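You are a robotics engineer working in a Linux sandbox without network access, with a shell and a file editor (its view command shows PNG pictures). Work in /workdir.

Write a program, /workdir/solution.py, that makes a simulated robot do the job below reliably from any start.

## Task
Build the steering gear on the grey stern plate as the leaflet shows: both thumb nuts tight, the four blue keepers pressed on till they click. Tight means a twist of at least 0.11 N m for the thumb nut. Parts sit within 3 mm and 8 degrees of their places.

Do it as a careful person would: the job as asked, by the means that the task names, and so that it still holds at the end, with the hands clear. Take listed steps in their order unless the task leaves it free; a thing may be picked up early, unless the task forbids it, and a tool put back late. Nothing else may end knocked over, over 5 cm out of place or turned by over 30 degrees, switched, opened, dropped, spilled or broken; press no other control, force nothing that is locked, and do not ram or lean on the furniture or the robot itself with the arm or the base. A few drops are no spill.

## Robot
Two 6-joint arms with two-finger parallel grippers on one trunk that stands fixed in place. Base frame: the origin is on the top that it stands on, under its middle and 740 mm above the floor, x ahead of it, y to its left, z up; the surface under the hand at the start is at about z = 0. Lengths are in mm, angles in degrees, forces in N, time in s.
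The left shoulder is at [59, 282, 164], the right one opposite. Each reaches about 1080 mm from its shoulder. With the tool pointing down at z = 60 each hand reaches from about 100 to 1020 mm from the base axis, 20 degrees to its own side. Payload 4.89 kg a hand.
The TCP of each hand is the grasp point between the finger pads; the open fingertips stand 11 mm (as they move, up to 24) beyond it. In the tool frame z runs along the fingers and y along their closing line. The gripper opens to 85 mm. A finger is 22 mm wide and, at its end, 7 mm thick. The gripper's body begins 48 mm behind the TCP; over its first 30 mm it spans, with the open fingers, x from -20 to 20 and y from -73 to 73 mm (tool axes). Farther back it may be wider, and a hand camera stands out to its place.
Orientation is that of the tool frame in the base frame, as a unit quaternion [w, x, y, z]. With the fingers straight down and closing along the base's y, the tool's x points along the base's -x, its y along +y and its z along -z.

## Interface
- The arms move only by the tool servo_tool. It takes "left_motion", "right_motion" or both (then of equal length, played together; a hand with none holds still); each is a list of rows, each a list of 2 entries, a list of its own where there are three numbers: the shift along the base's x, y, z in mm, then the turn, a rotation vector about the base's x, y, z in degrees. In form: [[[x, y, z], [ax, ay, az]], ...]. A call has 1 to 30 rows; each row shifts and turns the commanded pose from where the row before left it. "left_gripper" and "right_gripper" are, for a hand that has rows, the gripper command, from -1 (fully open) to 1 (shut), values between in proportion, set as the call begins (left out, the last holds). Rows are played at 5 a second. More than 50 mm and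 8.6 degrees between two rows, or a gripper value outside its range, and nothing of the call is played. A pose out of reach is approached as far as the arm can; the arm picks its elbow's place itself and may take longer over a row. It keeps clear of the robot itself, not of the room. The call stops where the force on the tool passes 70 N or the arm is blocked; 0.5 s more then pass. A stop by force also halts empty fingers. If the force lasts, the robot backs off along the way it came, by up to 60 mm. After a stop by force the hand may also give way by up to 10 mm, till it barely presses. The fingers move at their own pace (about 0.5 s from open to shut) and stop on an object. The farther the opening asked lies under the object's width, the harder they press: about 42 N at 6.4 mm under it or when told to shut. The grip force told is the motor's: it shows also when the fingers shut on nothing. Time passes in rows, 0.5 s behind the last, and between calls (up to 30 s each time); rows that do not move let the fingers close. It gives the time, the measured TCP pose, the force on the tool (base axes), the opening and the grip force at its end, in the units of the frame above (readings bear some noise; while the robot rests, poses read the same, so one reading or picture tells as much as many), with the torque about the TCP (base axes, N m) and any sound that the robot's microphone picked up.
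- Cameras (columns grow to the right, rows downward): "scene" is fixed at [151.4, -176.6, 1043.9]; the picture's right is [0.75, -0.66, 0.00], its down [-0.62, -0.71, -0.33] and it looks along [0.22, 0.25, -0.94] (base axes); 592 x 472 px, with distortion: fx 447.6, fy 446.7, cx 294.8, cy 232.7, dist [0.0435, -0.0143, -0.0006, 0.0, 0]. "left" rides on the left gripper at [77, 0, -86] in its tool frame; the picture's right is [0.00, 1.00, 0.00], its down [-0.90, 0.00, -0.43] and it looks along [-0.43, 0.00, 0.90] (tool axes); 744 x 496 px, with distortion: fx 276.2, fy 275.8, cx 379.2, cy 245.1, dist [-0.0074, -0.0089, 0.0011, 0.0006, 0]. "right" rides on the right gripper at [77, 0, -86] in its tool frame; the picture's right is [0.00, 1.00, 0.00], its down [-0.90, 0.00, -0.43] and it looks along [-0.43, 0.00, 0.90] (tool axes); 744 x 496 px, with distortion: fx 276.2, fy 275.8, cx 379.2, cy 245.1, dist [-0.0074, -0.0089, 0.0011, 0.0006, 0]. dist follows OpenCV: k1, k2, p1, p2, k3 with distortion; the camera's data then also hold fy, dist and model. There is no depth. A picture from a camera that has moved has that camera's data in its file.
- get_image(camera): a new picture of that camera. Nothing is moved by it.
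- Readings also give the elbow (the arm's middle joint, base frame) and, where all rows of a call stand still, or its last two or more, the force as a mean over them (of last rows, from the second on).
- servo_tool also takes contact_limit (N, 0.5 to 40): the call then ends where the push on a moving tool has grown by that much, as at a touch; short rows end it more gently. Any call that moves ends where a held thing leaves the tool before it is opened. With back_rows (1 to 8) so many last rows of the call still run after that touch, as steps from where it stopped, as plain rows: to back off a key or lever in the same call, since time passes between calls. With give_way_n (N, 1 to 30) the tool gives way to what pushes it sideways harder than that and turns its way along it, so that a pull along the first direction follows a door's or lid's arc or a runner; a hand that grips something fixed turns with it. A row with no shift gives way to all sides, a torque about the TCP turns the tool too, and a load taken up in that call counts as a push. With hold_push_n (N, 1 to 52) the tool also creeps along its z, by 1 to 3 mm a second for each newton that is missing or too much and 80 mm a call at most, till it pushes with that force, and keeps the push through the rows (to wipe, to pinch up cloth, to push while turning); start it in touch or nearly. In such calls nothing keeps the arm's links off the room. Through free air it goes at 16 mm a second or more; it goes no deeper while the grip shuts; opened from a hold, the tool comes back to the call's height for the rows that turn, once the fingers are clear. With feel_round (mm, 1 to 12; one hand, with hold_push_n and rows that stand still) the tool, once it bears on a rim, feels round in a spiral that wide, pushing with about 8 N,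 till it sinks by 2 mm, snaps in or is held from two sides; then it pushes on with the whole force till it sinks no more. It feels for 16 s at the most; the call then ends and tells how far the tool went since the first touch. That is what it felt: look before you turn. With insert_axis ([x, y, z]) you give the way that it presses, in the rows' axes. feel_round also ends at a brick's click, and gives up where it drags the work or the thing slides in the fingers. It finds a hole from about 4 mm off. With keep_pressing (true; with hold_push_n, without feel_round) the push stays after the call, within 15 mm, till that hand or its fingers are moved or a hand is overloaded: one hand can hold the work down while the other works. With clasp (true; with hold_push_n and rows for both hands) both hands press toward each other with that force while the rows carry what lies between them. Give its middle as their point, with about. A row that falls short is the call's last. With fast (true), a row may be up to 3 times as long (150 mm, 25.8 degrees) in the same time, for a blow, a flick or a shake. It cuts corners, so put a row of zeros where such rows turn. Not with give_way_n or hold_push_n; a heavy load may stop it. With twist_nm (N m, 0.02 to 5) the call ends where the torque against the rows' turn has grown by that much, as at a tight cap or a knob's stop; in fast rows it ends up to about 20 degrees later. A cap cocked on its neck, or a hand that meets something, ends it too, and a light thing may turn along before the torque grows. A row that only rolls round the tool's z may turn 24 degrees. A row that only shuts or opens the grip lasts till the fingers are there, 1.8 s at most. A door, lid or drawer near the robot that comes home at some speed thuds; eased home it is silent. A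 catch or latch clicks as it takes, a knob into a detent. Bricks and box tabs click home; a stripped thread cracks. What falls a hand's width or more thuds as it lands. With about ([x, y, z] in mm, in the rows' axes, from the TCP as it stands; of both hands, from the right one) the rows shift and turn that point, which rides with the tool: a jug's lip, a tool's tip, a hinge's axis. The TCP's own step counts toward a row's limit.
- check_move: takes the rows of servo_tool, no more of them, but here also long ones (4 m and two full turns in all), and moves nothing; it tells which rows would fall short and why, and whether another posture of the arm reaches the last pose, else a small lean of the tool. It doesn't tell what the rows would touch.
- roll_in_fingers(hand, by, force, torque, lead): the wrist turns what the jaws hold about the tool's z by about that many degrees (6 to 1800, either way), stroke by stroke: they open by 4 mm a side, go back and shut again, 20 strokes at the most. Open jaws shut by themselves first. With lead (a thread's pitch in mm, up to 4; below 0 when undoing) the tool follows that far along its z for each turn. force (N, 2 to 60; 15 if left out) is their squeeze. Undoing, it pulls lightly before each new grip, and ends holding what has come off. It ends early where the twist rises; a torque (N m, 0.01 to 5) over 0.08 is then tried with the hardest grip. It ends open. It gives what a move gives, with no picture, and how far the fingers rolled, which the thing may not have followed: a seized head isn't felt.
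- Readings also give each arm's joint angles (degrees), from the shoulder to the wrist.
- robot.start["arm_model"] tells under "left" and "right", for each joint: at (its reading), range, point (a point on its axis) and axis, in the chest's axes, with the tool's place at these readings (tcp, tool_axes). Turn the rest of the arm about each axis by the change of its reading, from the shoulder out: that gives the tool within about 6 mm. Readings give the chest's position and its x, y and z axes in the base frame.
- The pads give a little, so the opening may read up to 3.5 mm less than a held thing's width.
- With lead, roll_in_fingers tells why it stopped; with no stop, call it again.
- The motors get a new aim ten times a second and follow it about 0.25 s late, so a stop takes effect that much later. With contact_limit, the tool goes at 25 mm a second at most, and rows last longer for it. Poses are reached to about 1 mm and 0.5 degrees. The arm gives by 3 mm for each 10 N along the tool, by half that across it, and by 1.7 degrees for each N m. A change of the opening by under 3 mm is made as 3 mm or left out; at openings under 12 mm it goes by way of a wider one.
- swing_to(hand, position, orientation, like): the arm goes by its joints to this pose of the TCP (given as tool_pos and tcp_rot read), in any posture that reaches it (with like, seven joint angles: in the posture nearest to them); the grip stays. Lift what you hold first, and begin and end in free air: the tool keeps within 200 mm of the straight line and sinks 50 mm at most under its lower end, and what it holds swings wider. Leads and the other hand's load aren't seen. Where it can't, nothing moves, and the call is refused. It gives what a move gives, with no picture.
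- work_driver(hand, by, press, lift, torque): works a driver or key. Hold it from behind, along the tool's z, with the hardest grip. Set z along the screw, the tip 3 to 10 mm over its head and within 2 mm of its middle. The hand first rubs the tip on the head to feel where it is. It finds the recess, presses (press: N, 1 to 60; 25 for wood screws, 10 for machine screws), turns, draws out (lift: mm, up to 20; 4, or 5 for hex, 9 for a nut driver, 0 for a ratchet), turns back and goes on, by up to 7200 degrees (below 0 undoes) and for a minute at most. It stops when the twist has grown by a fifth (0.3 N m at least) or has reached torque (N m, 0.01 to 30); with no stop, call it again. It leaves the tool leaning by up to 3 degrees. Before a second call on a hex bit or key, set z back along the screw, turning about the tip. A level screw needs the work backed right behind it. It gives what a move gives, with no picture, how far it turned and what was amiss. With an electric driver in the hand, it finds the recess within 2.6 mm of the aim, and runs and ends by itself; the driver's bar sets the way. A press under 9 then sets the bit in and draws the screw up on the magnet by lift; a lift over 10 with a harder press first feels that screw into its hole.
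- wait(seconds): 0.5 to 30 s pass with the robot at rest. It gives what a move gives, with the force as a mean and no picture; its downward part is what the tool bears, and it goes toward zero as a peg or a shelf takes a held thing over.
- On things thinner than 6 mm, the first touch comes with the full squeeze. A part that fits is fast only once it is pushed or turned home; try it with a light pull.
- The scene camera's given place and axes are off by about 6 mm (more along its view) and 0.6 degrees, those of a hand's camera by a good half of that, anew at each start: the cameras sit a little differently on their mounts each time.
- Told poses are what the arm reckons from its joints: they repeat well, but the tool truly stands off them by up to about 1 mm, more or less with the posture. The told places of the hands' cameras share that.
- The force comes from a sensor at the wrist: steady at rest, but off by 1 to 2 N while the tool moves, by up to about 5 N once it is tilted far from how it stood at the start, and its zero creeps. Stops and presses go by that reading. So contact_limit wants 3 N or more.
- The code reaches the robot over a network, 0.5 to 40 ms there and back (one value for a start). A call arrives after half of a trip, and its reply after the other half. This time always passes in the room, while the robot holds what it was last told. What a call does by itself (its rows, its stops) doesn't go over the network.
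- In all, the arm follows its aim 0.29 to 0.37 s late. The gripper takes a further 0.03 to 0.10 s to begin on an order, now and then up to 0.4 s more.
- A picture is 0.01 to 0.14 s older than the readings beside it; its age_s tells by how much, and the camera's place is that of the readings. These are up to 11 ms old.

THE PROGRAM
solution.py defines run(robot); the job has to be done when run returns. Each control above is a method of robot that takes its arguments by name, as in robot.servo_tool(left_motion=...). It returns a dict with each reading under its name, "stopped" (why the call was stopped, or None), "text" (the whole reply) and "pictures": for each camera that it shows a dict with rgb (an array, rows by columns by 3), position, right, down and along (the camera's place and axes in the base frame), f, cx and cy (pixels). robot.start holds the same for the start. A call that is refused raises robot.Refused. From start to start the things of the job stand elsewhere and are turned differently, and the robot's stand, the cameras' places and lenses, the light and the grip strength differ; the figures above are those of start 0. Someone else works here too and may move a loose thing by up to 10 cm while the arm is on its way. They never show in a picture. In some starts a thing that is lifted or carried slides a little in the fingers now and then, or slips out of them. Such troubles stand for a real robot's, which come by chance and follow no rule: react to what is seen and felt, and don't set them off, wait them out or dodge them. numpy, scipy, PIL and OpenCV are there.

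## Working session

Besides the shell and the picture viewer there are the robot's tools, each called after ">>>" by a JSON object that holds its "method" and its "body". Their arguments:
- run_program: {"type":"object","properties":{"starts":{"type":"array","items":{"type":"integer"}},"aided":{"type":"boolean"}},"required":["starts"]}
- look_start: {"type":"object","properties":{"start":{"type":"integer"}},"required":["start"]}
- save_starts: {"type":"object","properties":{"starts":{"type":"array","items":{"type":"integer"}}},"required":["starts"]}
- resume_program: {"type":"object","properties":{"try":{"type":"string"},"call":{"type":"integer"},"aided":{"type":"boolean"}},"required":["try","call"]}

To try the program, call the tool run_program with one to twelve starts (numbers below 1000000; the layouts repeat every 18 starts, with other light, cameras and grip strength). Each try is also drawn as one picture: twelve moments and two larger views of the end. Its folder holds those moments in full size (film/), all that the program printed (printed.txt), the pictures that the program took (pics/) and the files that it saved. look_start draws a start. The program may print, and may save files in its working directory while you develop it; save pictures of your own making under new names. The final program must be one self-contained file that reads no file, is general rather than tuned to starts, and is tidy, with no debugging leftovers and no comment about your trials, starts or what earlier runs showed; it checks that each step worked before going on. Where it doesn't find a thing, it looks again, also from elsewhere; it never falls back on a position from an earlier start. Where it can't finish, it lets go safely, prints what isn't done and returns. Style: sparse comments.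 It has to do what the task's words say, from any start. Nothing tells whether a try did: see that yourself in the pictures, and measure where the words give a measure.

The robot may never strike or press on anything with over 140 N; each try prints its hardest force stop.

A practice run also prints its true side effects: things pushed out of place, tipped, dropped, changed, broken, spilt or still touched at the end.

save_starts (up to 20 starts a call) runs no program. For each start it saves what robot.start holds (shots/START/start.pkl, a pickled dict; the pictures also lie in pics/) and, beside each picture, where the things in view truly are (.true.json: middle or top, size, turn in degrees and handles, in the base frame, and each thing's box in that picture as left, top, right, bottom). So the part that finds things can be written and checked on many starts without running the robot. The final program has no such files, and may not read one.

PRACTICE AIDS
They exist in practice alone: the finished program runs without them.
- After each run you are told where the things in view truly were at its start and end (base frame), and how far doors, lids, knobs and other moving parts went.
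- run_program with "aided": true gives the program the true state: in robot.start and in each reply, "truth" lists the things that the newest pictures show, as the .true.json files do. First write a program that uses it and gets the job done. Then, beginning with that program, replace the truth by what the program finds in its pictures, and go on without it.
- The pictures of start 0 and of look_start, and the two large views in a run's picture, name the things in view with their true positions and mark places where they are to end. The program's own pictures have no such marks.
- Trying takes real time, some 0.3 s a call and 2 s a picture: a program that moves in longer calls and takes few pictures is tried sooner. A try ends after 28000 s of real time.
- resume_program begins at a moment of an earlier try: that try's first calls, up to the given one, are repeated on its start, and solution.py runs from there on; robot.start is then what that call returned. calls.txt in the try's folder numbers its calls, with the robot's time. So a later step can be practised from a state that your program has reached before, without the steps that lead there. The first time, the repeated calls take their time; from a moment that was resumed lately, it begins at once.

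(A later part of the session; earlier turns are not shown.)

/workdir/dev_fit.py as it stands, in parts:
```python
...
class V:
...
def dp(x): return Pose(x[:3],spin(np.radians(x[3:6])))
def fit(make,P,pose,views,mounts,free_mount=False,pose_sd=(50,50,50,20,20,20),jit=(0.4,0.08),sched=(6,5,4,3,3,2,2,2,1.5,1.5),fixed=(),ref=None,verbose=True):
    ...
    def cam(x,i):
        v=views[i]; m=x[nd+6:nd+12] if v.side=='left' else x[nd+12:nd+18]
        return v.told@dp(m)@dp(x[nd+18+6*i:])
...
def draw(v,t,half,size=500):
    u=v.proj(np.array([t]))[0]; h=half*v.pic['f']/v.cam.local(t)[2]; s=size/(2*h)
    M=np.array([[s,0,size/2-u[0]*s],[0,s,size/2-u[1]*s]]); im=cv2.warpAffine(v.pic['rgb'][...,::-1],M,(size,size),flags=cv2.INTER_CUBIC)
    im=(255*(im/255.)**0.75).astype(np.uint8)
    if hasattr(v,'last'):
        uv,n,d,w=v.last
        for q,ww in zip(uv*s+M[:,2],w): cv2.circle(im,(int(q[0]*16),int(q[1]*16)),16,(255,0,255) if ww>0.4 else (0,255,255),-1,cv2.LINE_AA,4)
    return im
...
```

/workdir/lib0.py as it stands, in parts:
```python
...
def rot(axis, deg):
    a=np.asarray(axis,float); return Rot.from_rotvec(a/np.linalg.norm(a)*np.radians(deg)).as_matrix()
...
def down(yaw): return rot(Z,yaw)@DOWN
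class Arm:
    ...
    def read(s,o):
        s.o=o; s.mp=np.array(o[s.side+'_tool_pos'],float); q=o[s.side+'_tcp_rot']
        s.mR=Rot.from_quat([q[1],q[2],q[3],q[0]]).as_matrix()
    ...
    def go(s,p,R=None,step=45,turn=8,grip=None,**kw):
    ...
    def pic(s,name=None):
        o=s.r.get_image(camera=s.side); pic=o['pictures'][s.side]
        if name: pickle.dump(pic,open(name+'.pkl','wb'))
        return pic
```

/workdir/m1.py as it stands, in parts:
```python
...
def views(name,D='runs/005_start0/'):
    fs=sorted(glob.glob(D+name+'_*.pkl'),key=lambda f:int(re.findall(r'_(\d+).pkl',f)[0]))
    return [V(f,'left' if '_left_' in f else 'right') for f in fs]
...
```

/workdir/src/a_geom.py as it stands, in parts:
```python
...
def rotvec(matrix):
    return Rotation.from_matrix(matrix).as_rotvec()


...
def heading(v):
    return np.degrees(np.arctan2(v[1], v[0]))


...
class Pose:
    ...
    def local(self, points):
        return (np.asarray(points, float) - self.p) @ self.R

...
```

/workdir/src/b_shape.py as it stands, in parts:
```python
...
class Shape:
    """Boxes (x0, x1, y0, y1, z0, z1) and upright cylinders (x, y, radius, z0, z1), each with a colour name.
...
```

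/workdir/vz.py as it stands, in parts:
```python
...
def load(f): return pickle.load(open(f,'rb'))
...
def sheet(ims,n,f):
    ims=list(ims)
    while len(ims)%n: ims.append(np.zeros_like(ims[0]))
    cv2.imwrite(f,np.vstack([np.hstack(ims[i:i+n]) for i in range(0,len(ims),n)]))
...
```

```bash
cd /workdir; cat > m3.py <<'E'
from m1 import *
P,p,R,m=pickle.load(open('plate_fit.pkl','rb')); T=Pose(p,R)
vs=views('plate')
P.update(hr=7.4,hr2=6.3,hz=51.5)
P,T,m=fit(plate,P,T,vs,m,True,fixed=['zt'],pose_sd=(5,5,5,.01,.01,2),sched=(8,6,5,4,3,3,2,2,1.5,1.5),jit=(0.6,0.12))
print([round(float((v.last[3]>0.4).mean()),2) for v in vs])
pickle.dump((P,T.p,T.R,m),open('plate_fit.pkl','wb'))
sheet([draw(vs[i],T([-60,30,30]) ,100,600) for i in (14,15,16,19,20,21)],3,'v/a.png')
E
time python3 m3.py
```

```text
rms 0.173 pose [369.61  69.81  -0.66] [ 0.03 -0.02 -0.06]
x0=-129.67(0.32) x1=34.51(0.10) w=99.54(0.25) px0=-118.46(0.30) px1=-81.47(0.20) py0=6.54(0.03) py1=73.52(0.19) ph=26.92(0.06) pt=3.15(0.02) ty=49.95(0.13) tr=10.84(0.03) th=53.48(0.11) s0=-0.89(0.03) s1=80.89(0.21) sx=-99.95(0.25) pr=5.92(0.02) poh=48.22(0.11) sr=1.96(0.02) sh=63.75(0.16) hr=6.09(0.03) hr2=6.30(2.00) hz=51.50(2.00) k1=24.95(0.12) k2=-45.04(0.13) k3=-120.01(0.32) ky=89.95(0.23) kr=2.85(0.03) kz=12.96(0.09)
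mounts [ 1.09 -0.07 -1.54 -0.01 -0.36  0.01  2.79  2.68  8.53 -0.35 -0.1  -0.07] [0.23 0.34 0.53 0.04 0.06 0.07 0.22 0.34 0.52 0.04 0.06 0.07]
jit rms [0.76 0.44 0.52 0.07 0.06 0.03]
[0.68, 0.71, 0.59, 0.64, 0.48, 0.65, 0.66, 0.7, 0.55, 0.59, 0.47, 0.65, 0.71, 0.53, 0.58, 0.44, 0.61, 0.54, 0.66, 0.61, 0.61, 0.58]
real	0m11.627s
user	0m12.576s
sys	0m0.547s
```

View /workdir/v/a.png

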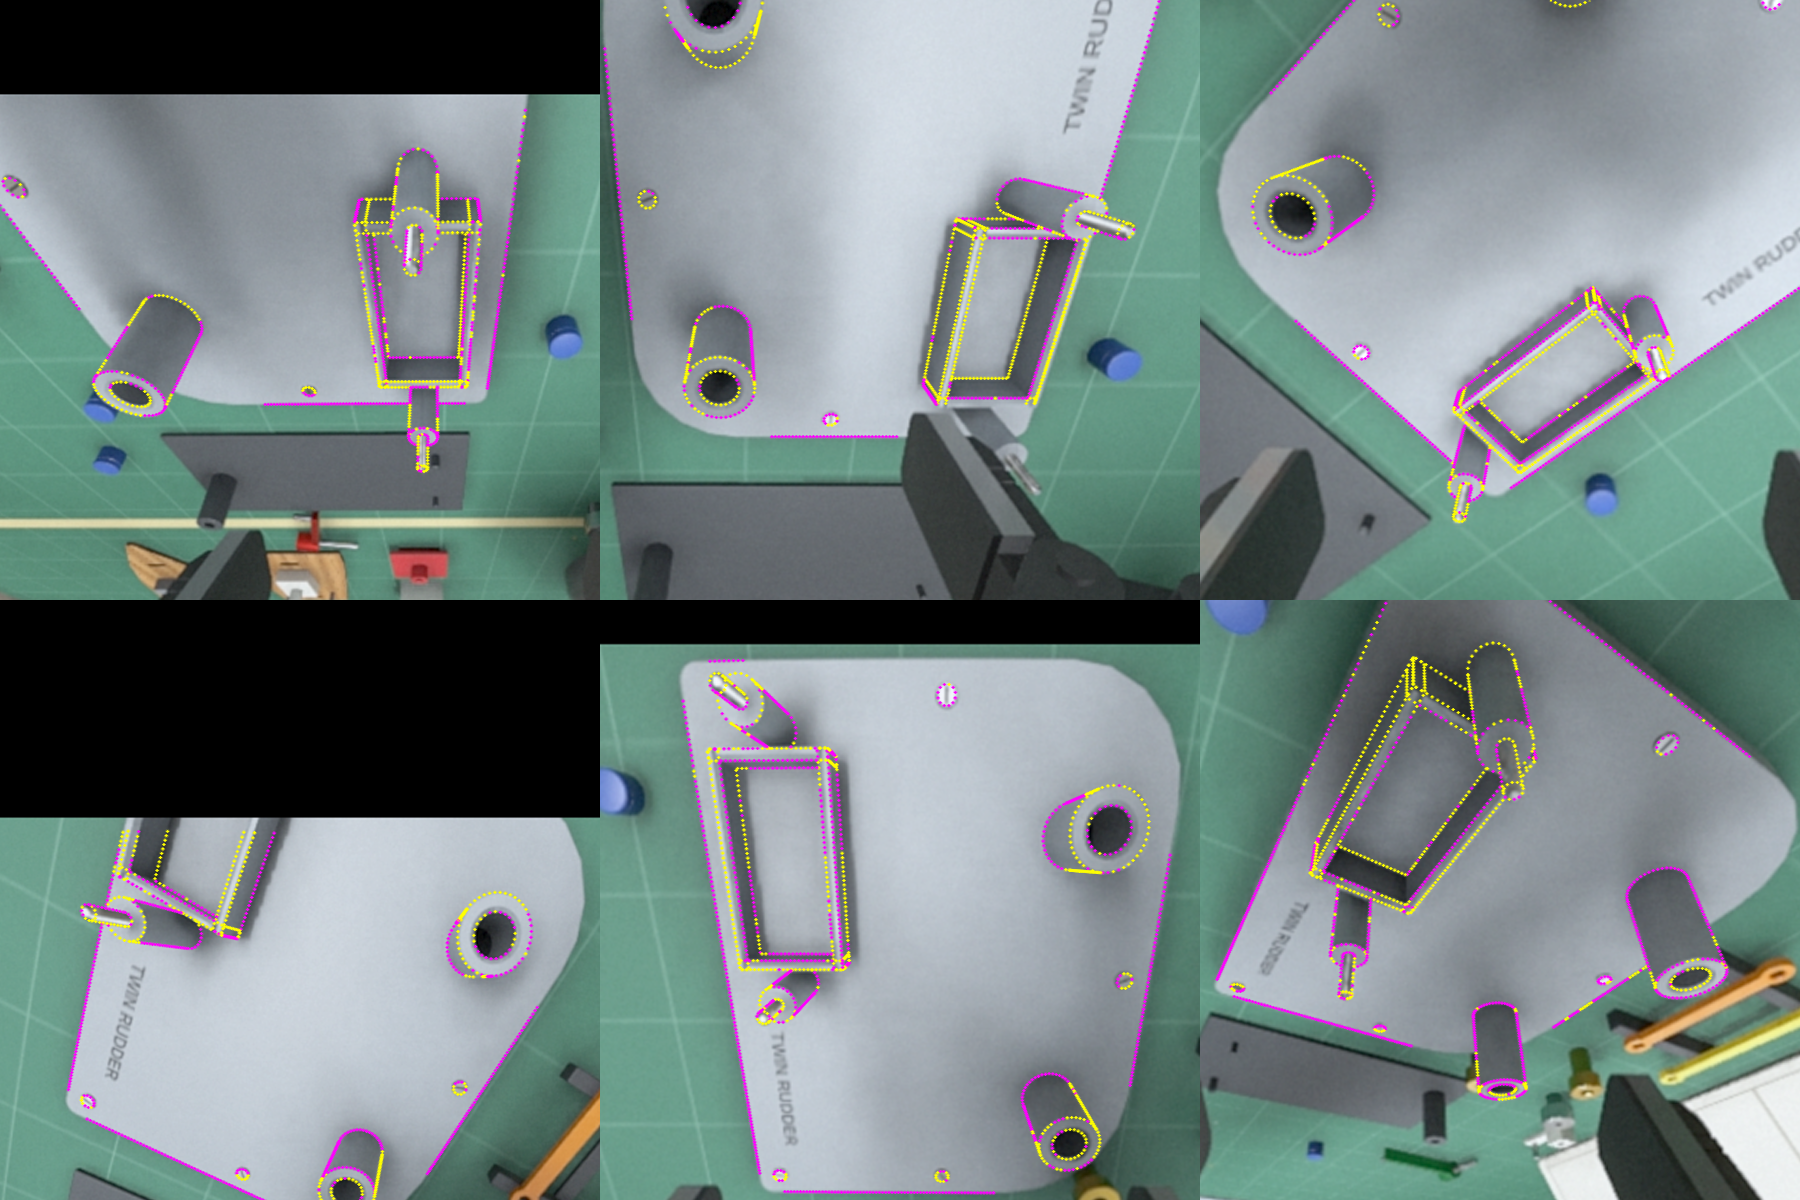

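```bash
cd /workdir; cat > m4.py <<'E'
from m1 import *
import sys
_,p,R,m=pickle.load(open('plate_fit.pkl','rb'))
def tiller(d):
    cyl=[(0,0,d.hr,0,d.hh,''),(0,0,d.sr,-d.sl,0,'')]+[(-x,0,d.pr,d.at,d.ph,'') for x in ([d.p1,d.p2] if hasattr(d,'p2') else [d.p1])]
    return Shape([(-d.L,0,-d.w,d.w,d.a0,d.at,'')],cyl,step=1)
def link(d):
    return Shape([(-d.L,d.L,-d.w,d.w,d.b0,d.b1,'')][:0]+[(-d.L+5.5,d.L-5.5,-d.w,d.w,d.b0,d.b1,'')],[(s*d.L,0,d.r,0,d.h,'') for s in (1,-1)],[(s*d.L,0,d.hr,d.h,1) for s in (1,-1)],step=1)
def horn(d):
    q=d.q;h=d.h
    return Shape([(-d.w,d.w,-d.w,d.w,0,h,''),(d.w,d.L,-d.aw,d.aw,d.a0,d.at,'')],[(d.p,0,d.pr,d.at,d.ph,'')],lines=[((-q,-q,h),(q,-q,h),1),((-q,q,h),(q,q,h),1),((-q,-q,h),(-q,q,h),1),((q,-q,h),(q,q,h),1)],step=1)
def rnd(d): return Shape([],[(0,0,d.r0,0,d.z1,''),(0,0,d.r1,d.z1,d.h,'')],[(0,0,d.hr,d.h,1)],step=1)
def keep(d): return Shape([],[(0,0,d.r,0,d.h,'')],step=1)
def servo(d):
    return Shape([(-d.w,d.w,-d.L,d.L,0,d.h,''),(-d.fw,d.fw,-d.fl,d.fl,d.f0,d.f1,''),(-d.q,d.q,-d.sy-d.q,-d.sy+d.q,d.bh,d.sh,'')],[(0,-d.sy,d.br,d.h,d.bh,'')],[(0,s*d.hy,d.hr,d.f1,1) for s in (1,-1)],step=1)
lie=lambda arm,up: np.array([-np.array(arm,float),np.cross(up,-np.array(arm,float)),up]).T
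a=np.radians(-9)
jobs={
'red':(tiller,dict(hr=8,hh=18,sr=3,sl=33,pr=2.25,at=4.5,ph=18,p1=42,L=47,w=6,a0=0),None),
'green':(tiller,dict(hr=8,hh=18,sr=3,sl=33,pr=2.25,at=4.5,ph=18,p1=42,p2=72,L=77,w=6,a0=0),Pose([510.5,-226.5,8],lie([-1,0,0],[0,-1,0]))),
'drag':(link,dict(L=38,w=5,b0=0,b1=5,r=7,h=5,hr=3),Pose([454,76,12],rot(Z,-91))),
'tie':(link,dict(L=50,w=5,b0=0,b1=5,r=7,h=5,hr=3),Pose([505,70,12],rot(Z,-90))),
'horn':(horn,dict(w=8,h=14,L=35,aw=6,a0=0,at=4,p=30,pr=2.25,ph=19,q=3),Pose([534.7,-108.5,0],rot(Z,177+90))),
'nut':(rnd,dict(r0=6,z1=8,r1=11,h=22,hr=2.2),Pose([486,-61,0])),
'bush':(rnd,dict(r0=6,z1=18,r1=9.5,h=28,hr=3.3),Pose([454,-3,0])),
'keep':(keep,dict(r=7,h=13),Pose([436,175,0])),
'servo':(servo,dict(w=15,L=30,h=48,fw=11,fl=48,f0=36,f1=39,q=3,sy=14,bh=52,sh=64,br=10,hy=41,hr=3),Pose([166,-225,0],rot(Z,-92-90+180-90))),
}
c,s=np.cos(np.radians(81)),np.sin(np.radians(81)); ax=np.array([c,s,0]); up=np.array([s,-c,0])
jobs['red']=jobs['red'][:2]+(Pose(np.array([352,324,8])+19.5*ax+7.5*up,lie(-ax,up)),)
out=[]
for n in sys.argv[1:]:
    f,P,T=jobs[n]; vs=views(n); print('==',n)
    sd=(3,3,1,3,3,3) if n in('red','green') else (3,3,1,.01,.01,2 if n not in('nut','bush','keep') else .01)
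    _,T,_=fit(f,P,T,vs,m,fixed=list(P),sched=(10,8,6,5,4,3),pose_sd=sd,jit=(0.5,0.05),verbose=False)
    P,T,_=fit(f,P,T,vs,m,pose_sd=sd,sched=(6,5,4,3,3,2,2,1.5,1.5),jit=(0.6,0.05),fixed=['a0'] if n in('red','green') else [])
    S=f(type('D',(),P)); out+=[draw(v,T(S.middle),S.radius*1.2+3,380) for v in vs]
sheet(out,5,'v/a.png')
E
time python3 m4.py red green horn servo; cp v/a.png v/b.png; python3 m4.py drag nut bush keep; python3 - <<'E'
E
```

```text
== red
rms 0.226 pose [363.53 340.93   6.21] [73.7  63.17 58.08]
hr=7.92(0.06) hh=16.37(0.16) sr=2.65(0.03) sl=33.65(0.21) pr=1.69(0.09) at=3.84(0.12) ph=17.31(0.48) p1=41.68(0.22) L=47.08(0.27) w=6.63(0.18)
== green
rms 0.218 pose [ 510.35 -227.6     7.03] [91.61 -3.32 -1.75]
hr=7.88(0.06) hh=17.69(0.12) sr=2.87(0.04) sl=32.55(0.21) pr=1.88(0.04) at=4.54(0.06) ph=18.39(0.13) p1=40.84(0.18) p2=71.09(0.30) L=76.62(0.32) w=5.53(0.06)
== horn
rms 0.152 pose [ 535.16 -108.73   -0.53] [ -0.    -0.   -93.17]
w=8.11(0.04) h=13.96(0.14) L=34.58(0.20) aw=5.96(0.04) a0=0.65(0.16) at=4.55(0.14) p=30.01(0.15) pr=2.36(0.04) ph=19.42(0.25) q=3.15(0.04)
== servo
rms 0.238 pose [ 165.99 -225.34    0.52] [  0.     0.   -92.07]
w=14.96(0.12) L=29.91(0.24) h=48.50(0.69) fw=11.08(0.31) fl=48.40(0.29) f0=36.11(1.29) f1=38.33(0.74) q=2.99(0.12) sy=14.31(0.19) bh=52.07(0.70) sh=63.21(0.70) br=9.73(0.13) hy=40.82(0.52) hr=2.81(0.44)
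== drag
rms 0.156 pose [452.8   76.76  11.94] [ -0.     0.   -91.35]
L=37.80(0.15) w=4.47(0.02) b0=-0.11(0.12) b1=4.36(0.11) r=6.95(0.04) h=4.17(0.11) hr=2.79(0.04)
== nut
rms 0.226 pose [486.86 -62.2   -0.94] [0. 0. 0.]
r0=5.61(0.63) z1=9.38(0.83) r1=11.00(0.06) h=21.87(0.75) hr=2.22(0.07)
== bush
rms 0.194 pose [454.28  -3.88  -0.78] [0. 0. 0.]
r0=5.93(0.07) z1=18.24(0.23) r1=9.50(0.05) h=27.17(0.22) hr=3.11(0.07)
== keep
rms 0.17 pose [434.73 174.87   0.07] [0. 0. 0.]
r=6.76(0.04) h=12.26(0.13)
real	0m5.677s
user	0m10.252s
sys	0m0.139s
```

View /workdir/v/b.png

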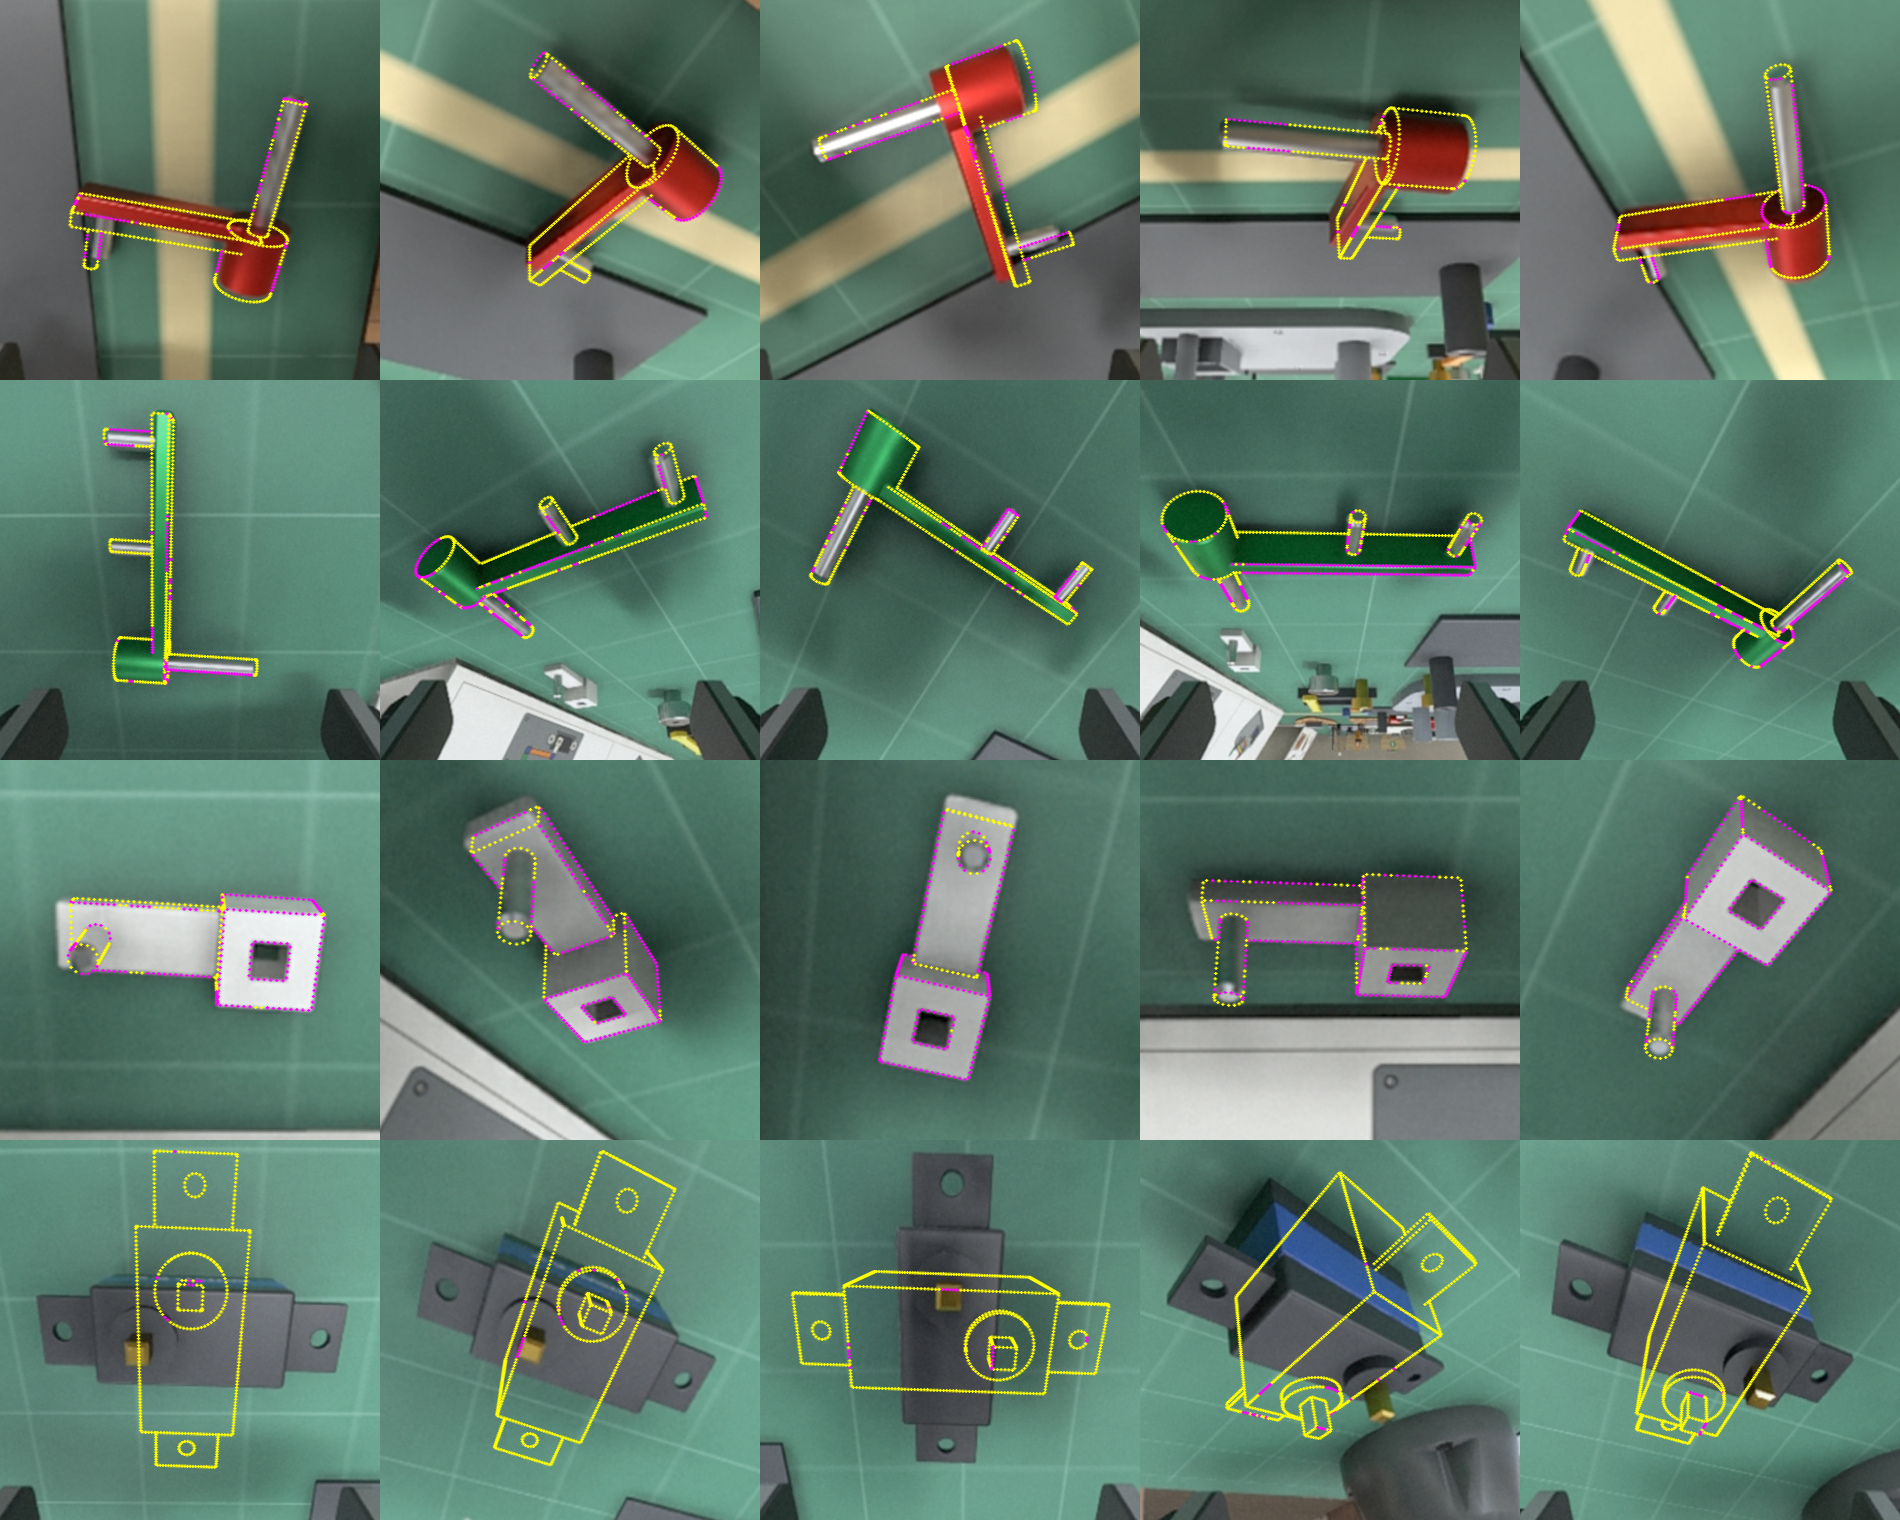

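View /workdir/v/a.png

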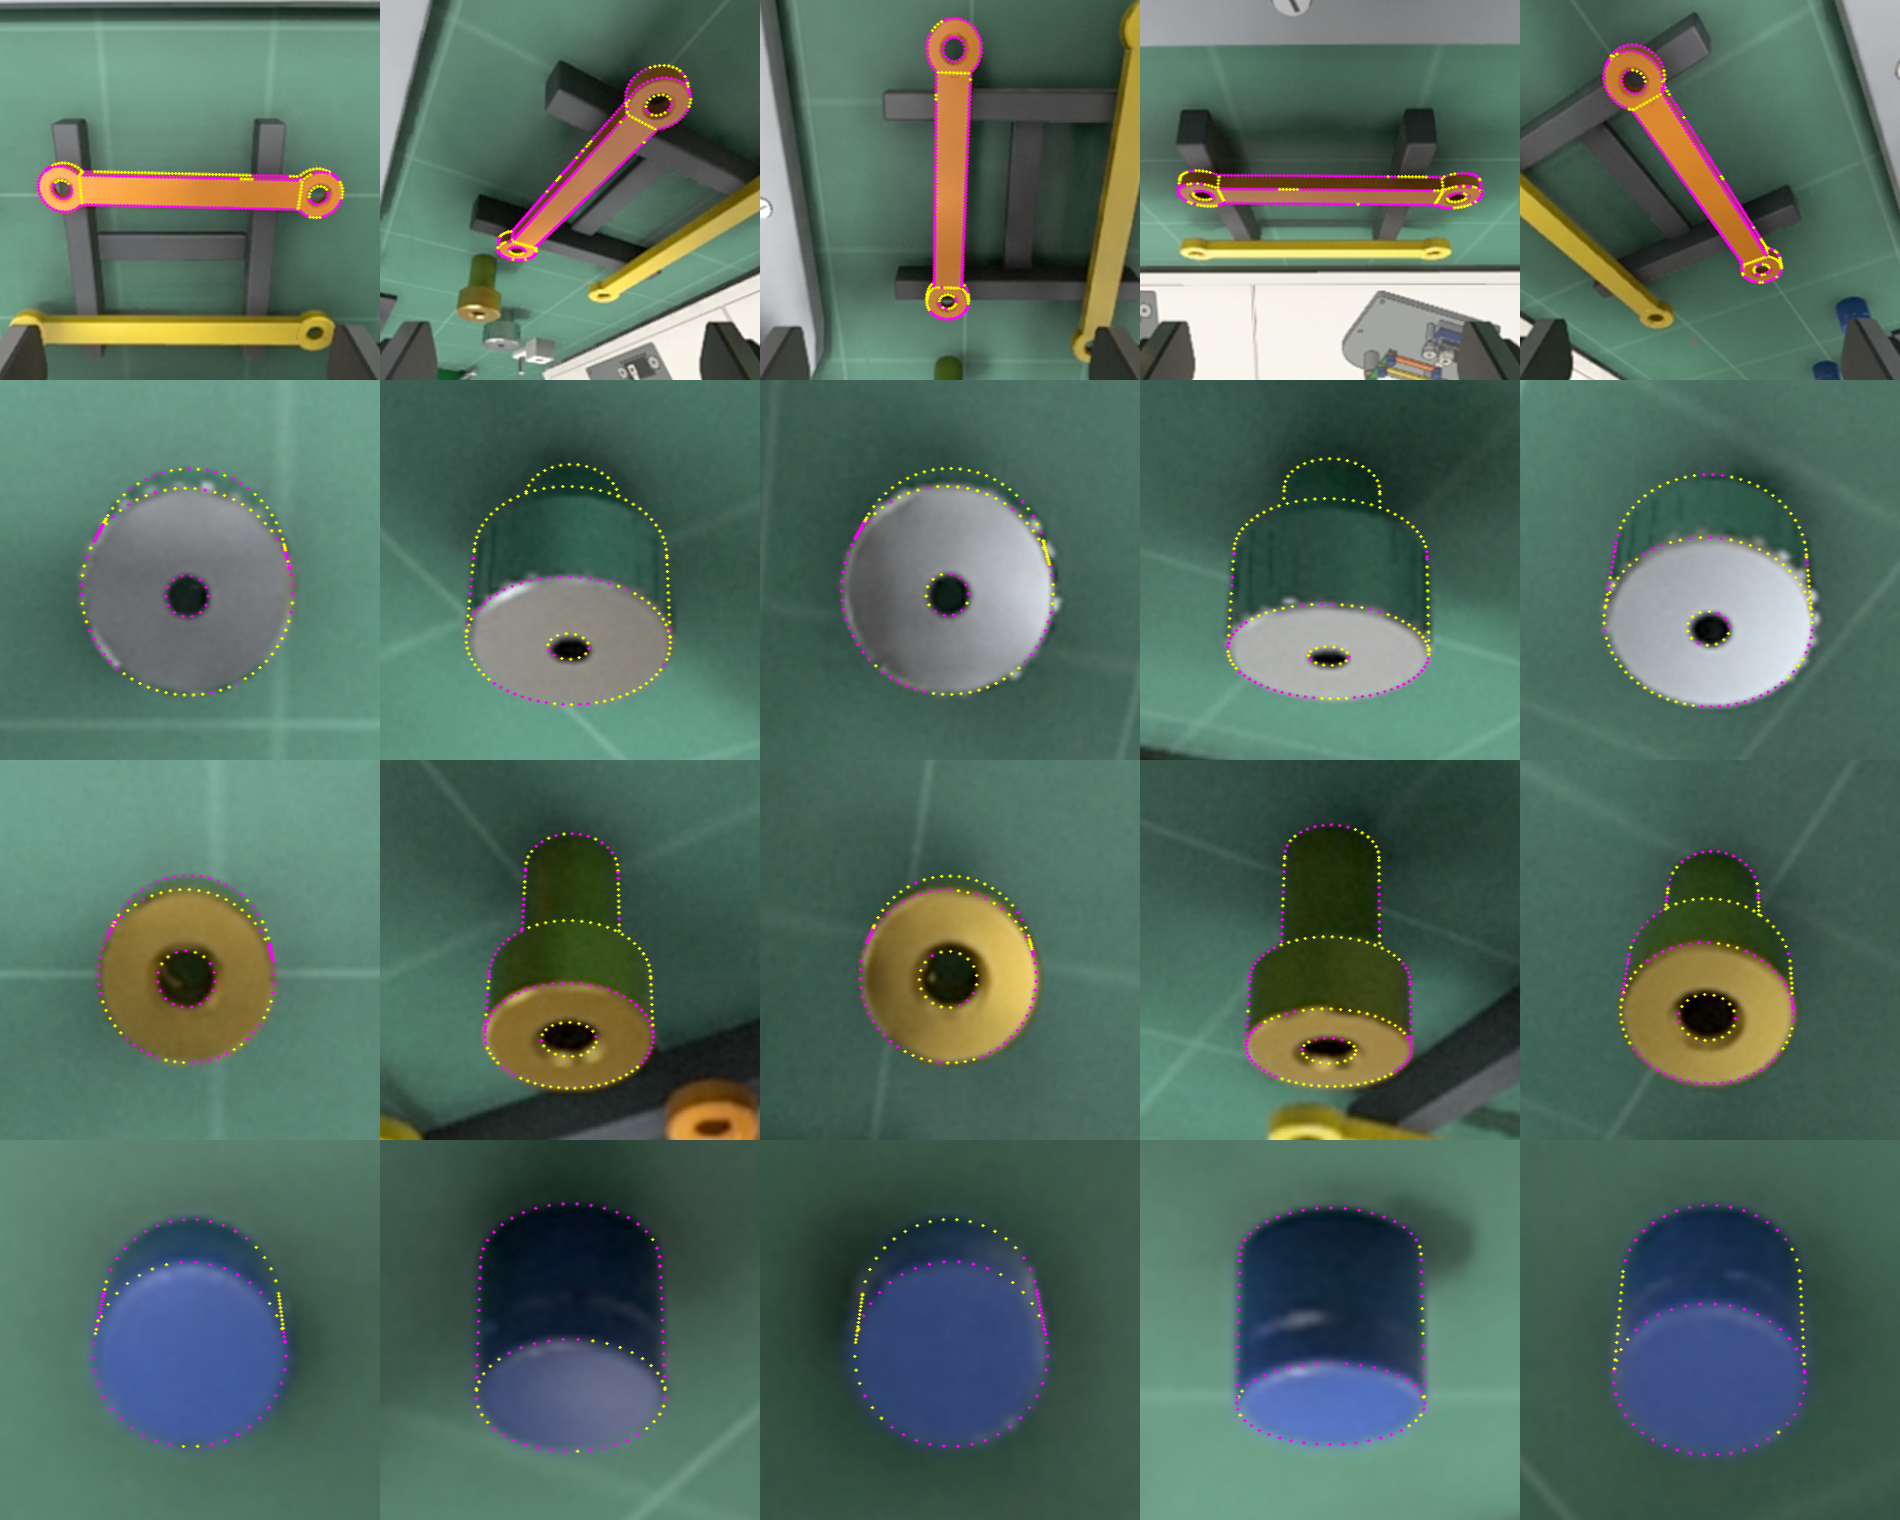

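```bash
cd /workdir; sed -i 's/rot(Z,-92-90+180-90)/rot(Z,-2)/; s/+19.5\*ax+7.5\*up/+19.5*ax+4.5*up/; s/L=35,aw/L=37,aw/; s/p1=42,L=47/p1=41,L=47/; s/p1=42,p2=72/p1=41,p2=71/' m4.py; python3 m4.py red servo tie; cp v/a.png v/b.png; python3 m4.py horn green;  python3 - <<'E'
from m1 import *
P,p,R,m=pickle.load(open('plate_fit.pkl','rb')); T=Pose(p,R)
vs=views('plate')
P,T,m=fit(plate,P,T,vs,m,True,fixed=list(P),pose_sd=(5,5,5,.01,.01,2),sched=(3,2,2,1.5,1.5),jit=(0.6,0.12))
for v in vs:
    c=v.told@dp(m[v.side]); q=T([-50,30,50]); print(v.side, c(v.cam.local(q))-q, np.degrees(rotvec(c.R@v.cam.R.T)), round(heading(v.told.R[:,1])))
E
```

```text
== red
rms 0.195 pose [361.54 341.06   6.15] [75.79 59.55 62.46]
hr=7.90(0.06) hh=17.32(0.11) sr=2.58(0.04) sl=32.19(0.18) pr=1.99(0.06) at=4.47(0.06) ph=18.45(0.21) p1=40.61(0.20) L=46.89(0.26) w=5.73(0.07)
== servo
rms 0.201 pose [ 166.63 -225.44   -1.49] [-0.   0.  -1.6]
w=14.47(0.06) L=29.83(0.11) h=46.50(0.22) fw=11.01(0.05) fl=48.12(0.17) f0=36.36(0.23) f1=39.46(0.20) q=3.01(0.03) sy=14.07(0.06) bh=51.64(0.25) sh=63.61(0.28) br=10.01(0.05) hy=41.23(0.15) hr=2.99(0.04)
== tie
rms 0.144 pose [503.65  70.33  12.  ] [  0.     0.   -90.08]
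L=49.72(0.20) w=4.49(0.02) b0=-0.09(0.10) b1=4.20(0.09) r=6.97(0.04) h=4.05(0.10) hr=2.81(0.04)
== horn
rms 0.15 pose [ 535.18 -108.73   -0.54] [ -0.    -0.   -93.16]
w=8.11(0.04) h=13.98(0.14) L=36.99(0.17) aw=5.96(0.04) a0=0.67(0.16) at=4.53(0.14) p=30.03(0.14) pr=2.36(0.04) ph=19.38(0.27) q=3.15(0.04)
== green
rms 0.221 pose [ 510.38 -227.72    7.13] [91.45 -3.41 -1.79]
hr=7.87(0.06) hh=17.75(0.11) sr=2.85(0.05) sl=32.60(0.21) pr=1.94(0.04) at=4.54(0.06) ph=18.40(0.18) p1=40.41(0.18) p2=70.49(0.30) L=76.85(0.32) w=5.53(0.06)
rms 0.2 pose [369.6   69.77  -0.78] [ 0.04 -0.02 -0.12]

mounts [ 0.89 -0.06 -1.5  -0.01 -0.38  0.05  3.13  2.48  8.54 -0.37 -0.18 -0.02] [0.24 0.34 0.39 0.04 0.07 0.07 0.24 0.35 0.39 0.04 0.07 0.07]
jit rms [0.32 0.31 0.4  0.07 0.08 0.05]
left [-0.6   0.09 -0.05] [0.05 0.09 0.03] 0
left [-0.62  0.17  0.06] [0.1  0.14 0.02] 0
left [-0.57  0.13  0.28] [ 0.08 -0.04  0.02] 0
left [-0.25 -0.03  0.17] [-0.08  0.06  0.04] -90
left [-0.68  0.1  -0.36] [-0.01 -0.01 -0.04] -90
left [-0.78  0.43  0.12] [0.2  0.07 0.07] -140
left [-0.59 -0.35 -0.19] [-0.04  0.1  -0.13] -60
left [-0.29  0.29  0.21] [0.07 0.05 0.06] 0
left [-0.36  0.67 -0.15] [0.06 0.04 0.05] 60
left [-0.49  0.69 -0.07] [0.13 0.03 0.  ] 90
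left [-0.41  0.51 -0.1 ] [0.02 0.09 0.15] 60
right [ 0.33 -0.11  0.28] [-0.02 -0.05  0.02] 0
right [ 0.33 -0.12  0.44] [-0.03  0.01 -0.  ] 0
right [ 0.72 -0.3  -0.18] [-0.03 -0.03 -0.  ] 0
right [ 0.4  -0.57 -0.39] [-0.07 -0.02 -0.04] 89
right [ 0.09 -0.13  0.29] [-0.02  0.09 -0.01] 90
right [ 0.77 -0.58 -0.49] [-0.07 -0.11  0.  ] 140
right [ 0.39 -0.33  0.18] [-0.05 -0.06 -0.1 ] 60
right [ 0.82  0.06 -0.32] [-0.02 -0.07  0.04] 0
right [0.32 0.3  0.26] [ 0.1  -0.04  0.08] -60
right [0.4  0.09 0.69] [ 0.01 -0.07  0.13] -90
right [ 0.61  0.01 -0.08] [-0.07 -0.13  0.05] -61
```

```bash
cd /workdir; sleep 1; python3 -c "
import cv2
im=cv2.imread('v/b.png'); cv2.imwrite('v/b.png',im[:760])"
```

```text
(no output)
```

View /workdir/v/b.png

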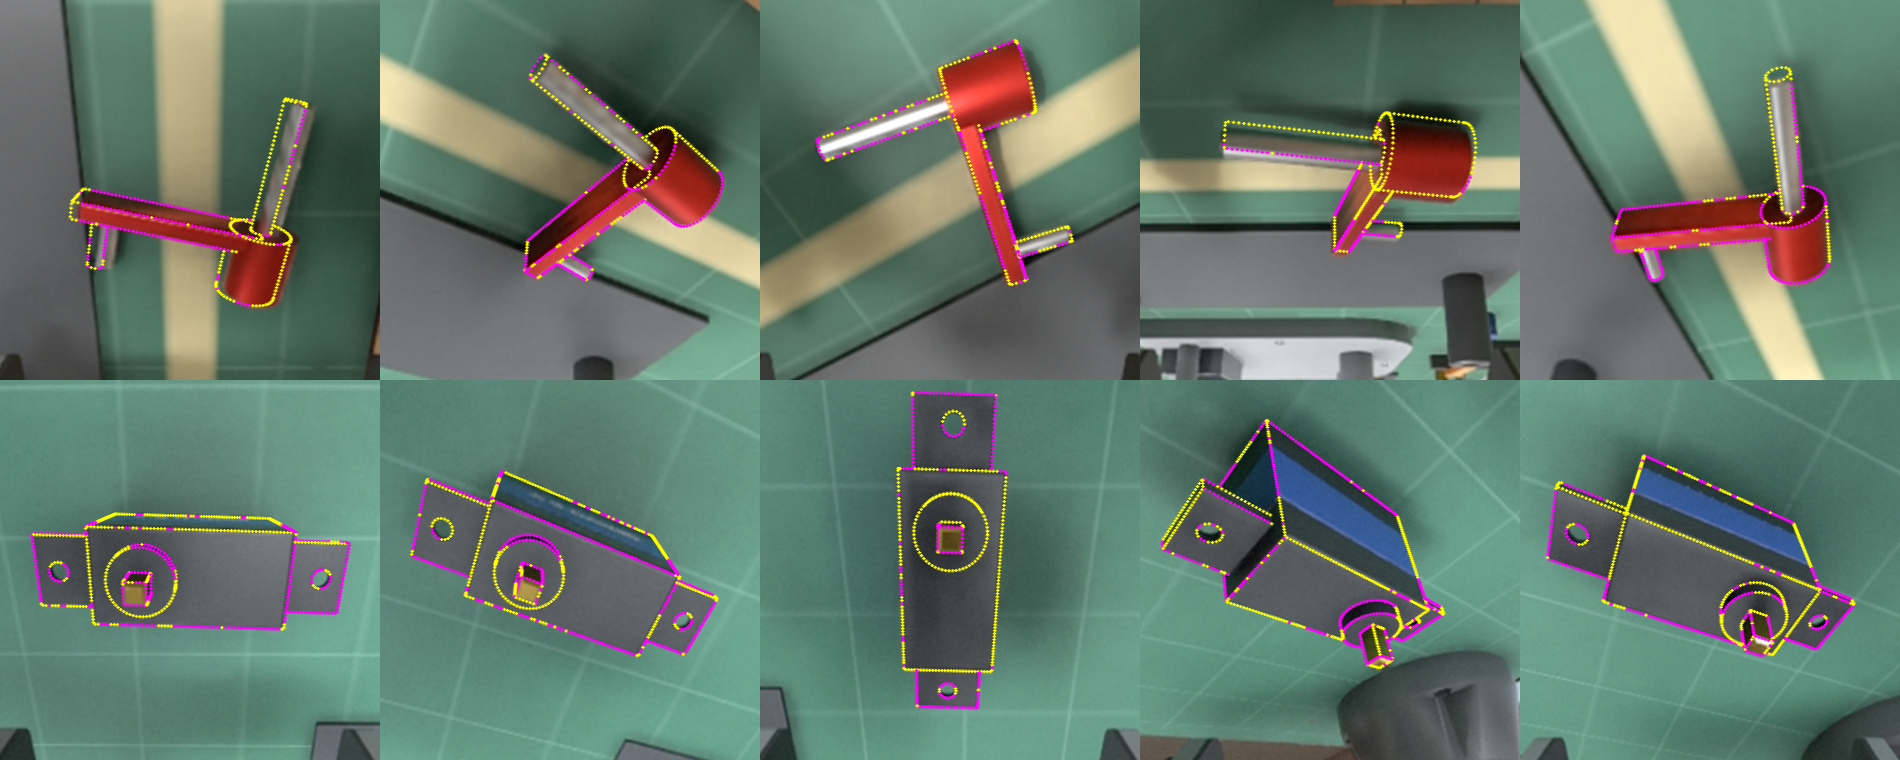

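```bash
cd /workdir
cat lib0.py > solution.py; cat >> solution.py <<'E'
def show(A,tag,o):
    s=A.side; print(tag,o['time_s'],o[s+'_tool_pos'],o[s+'_force'],o[s+'_finger_gap'],o[s+'_grip_force'],o['stopped'])
def run(robot):
    L=Arm(robot,'left'); Rr=Arm(robot,'right')
    Rr.go([280,-270,100]); L.go([400,300,300])
    Z0=[[[0,0,0],[0,0,0]]]
    def mv(d,n=1,**kw):
        o=robot.servo_tool(right_motion=[[list(d),[0,0,0]]]*n,**kw); Rr.read(o); Rr.p=Rr.mp.copy(); return o
    show(Rr,'rest',robot.wait(seconds=1))
    for k in range(4): show(Rr,'x+.3',mv([0.3,0,0]))
    for k in range(3): show(Rr,'x-.3',mv([-0.3,0,0]))
    for k in range(2): show(Rr,'zero',mv([0,0,0]))
    for g in (-1,-0.5,0,0.3,0.5,0.7,1):
        Rr.go([280,-270,60],grip=g); o=robot.wait(seconds=0.5); Rr.pic(f'own_{g}'); show(Rr,f'g {g}',o)
        Rr.go([280,-270,30])
        o=mv([0,0,-1],24,contact_limit=3); show(Rr,' touch',o)
        if g==1:
            print(o['text'])
            show(Rr,'wait',robot.wait(seconds=1))
            for k in range(3): show(Rr,'down1',mv([0,0,-1]))
            for k in range(2): show(Rr,'zero',mv([0,0,0]))
            show(Rr,'wait',robot.wait(seconds=1))
            for k in range(4): show(Rr,'up1',mv([0,0,1]))
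            Rr.go([280,-270,35]); show(Rr,'fast touch',mv([0,0,-5],4,contact_limit=5))
            Rr.go([280,-270,28]); o=mv([0,0,0],5,hold_push_n=10); show(Rr,'hold',o); print(o['text'][-300:]); show(Rr,'wait',robot.wait(seconds=1))
    Rr.go([280,-270,100]); Rr.go([350,-100,250],down(0))
    R=rot(X,-60)@down(-90)
    L.go([350,250,330],down(-90)); 
    for i,(g,yaw) in enumerate([(-1,0),(-1,90),(0.5,90)]):
        Rr.go([350,-100,250],down(yaw),grip=g)
        L.go([350,130,370],R); robot.wait(seconds=0.5); L.pic(f'other_{i}'); print(Rr.mp,Rr.mR.round(2).tolist())
E
```

```text
(no output)
```

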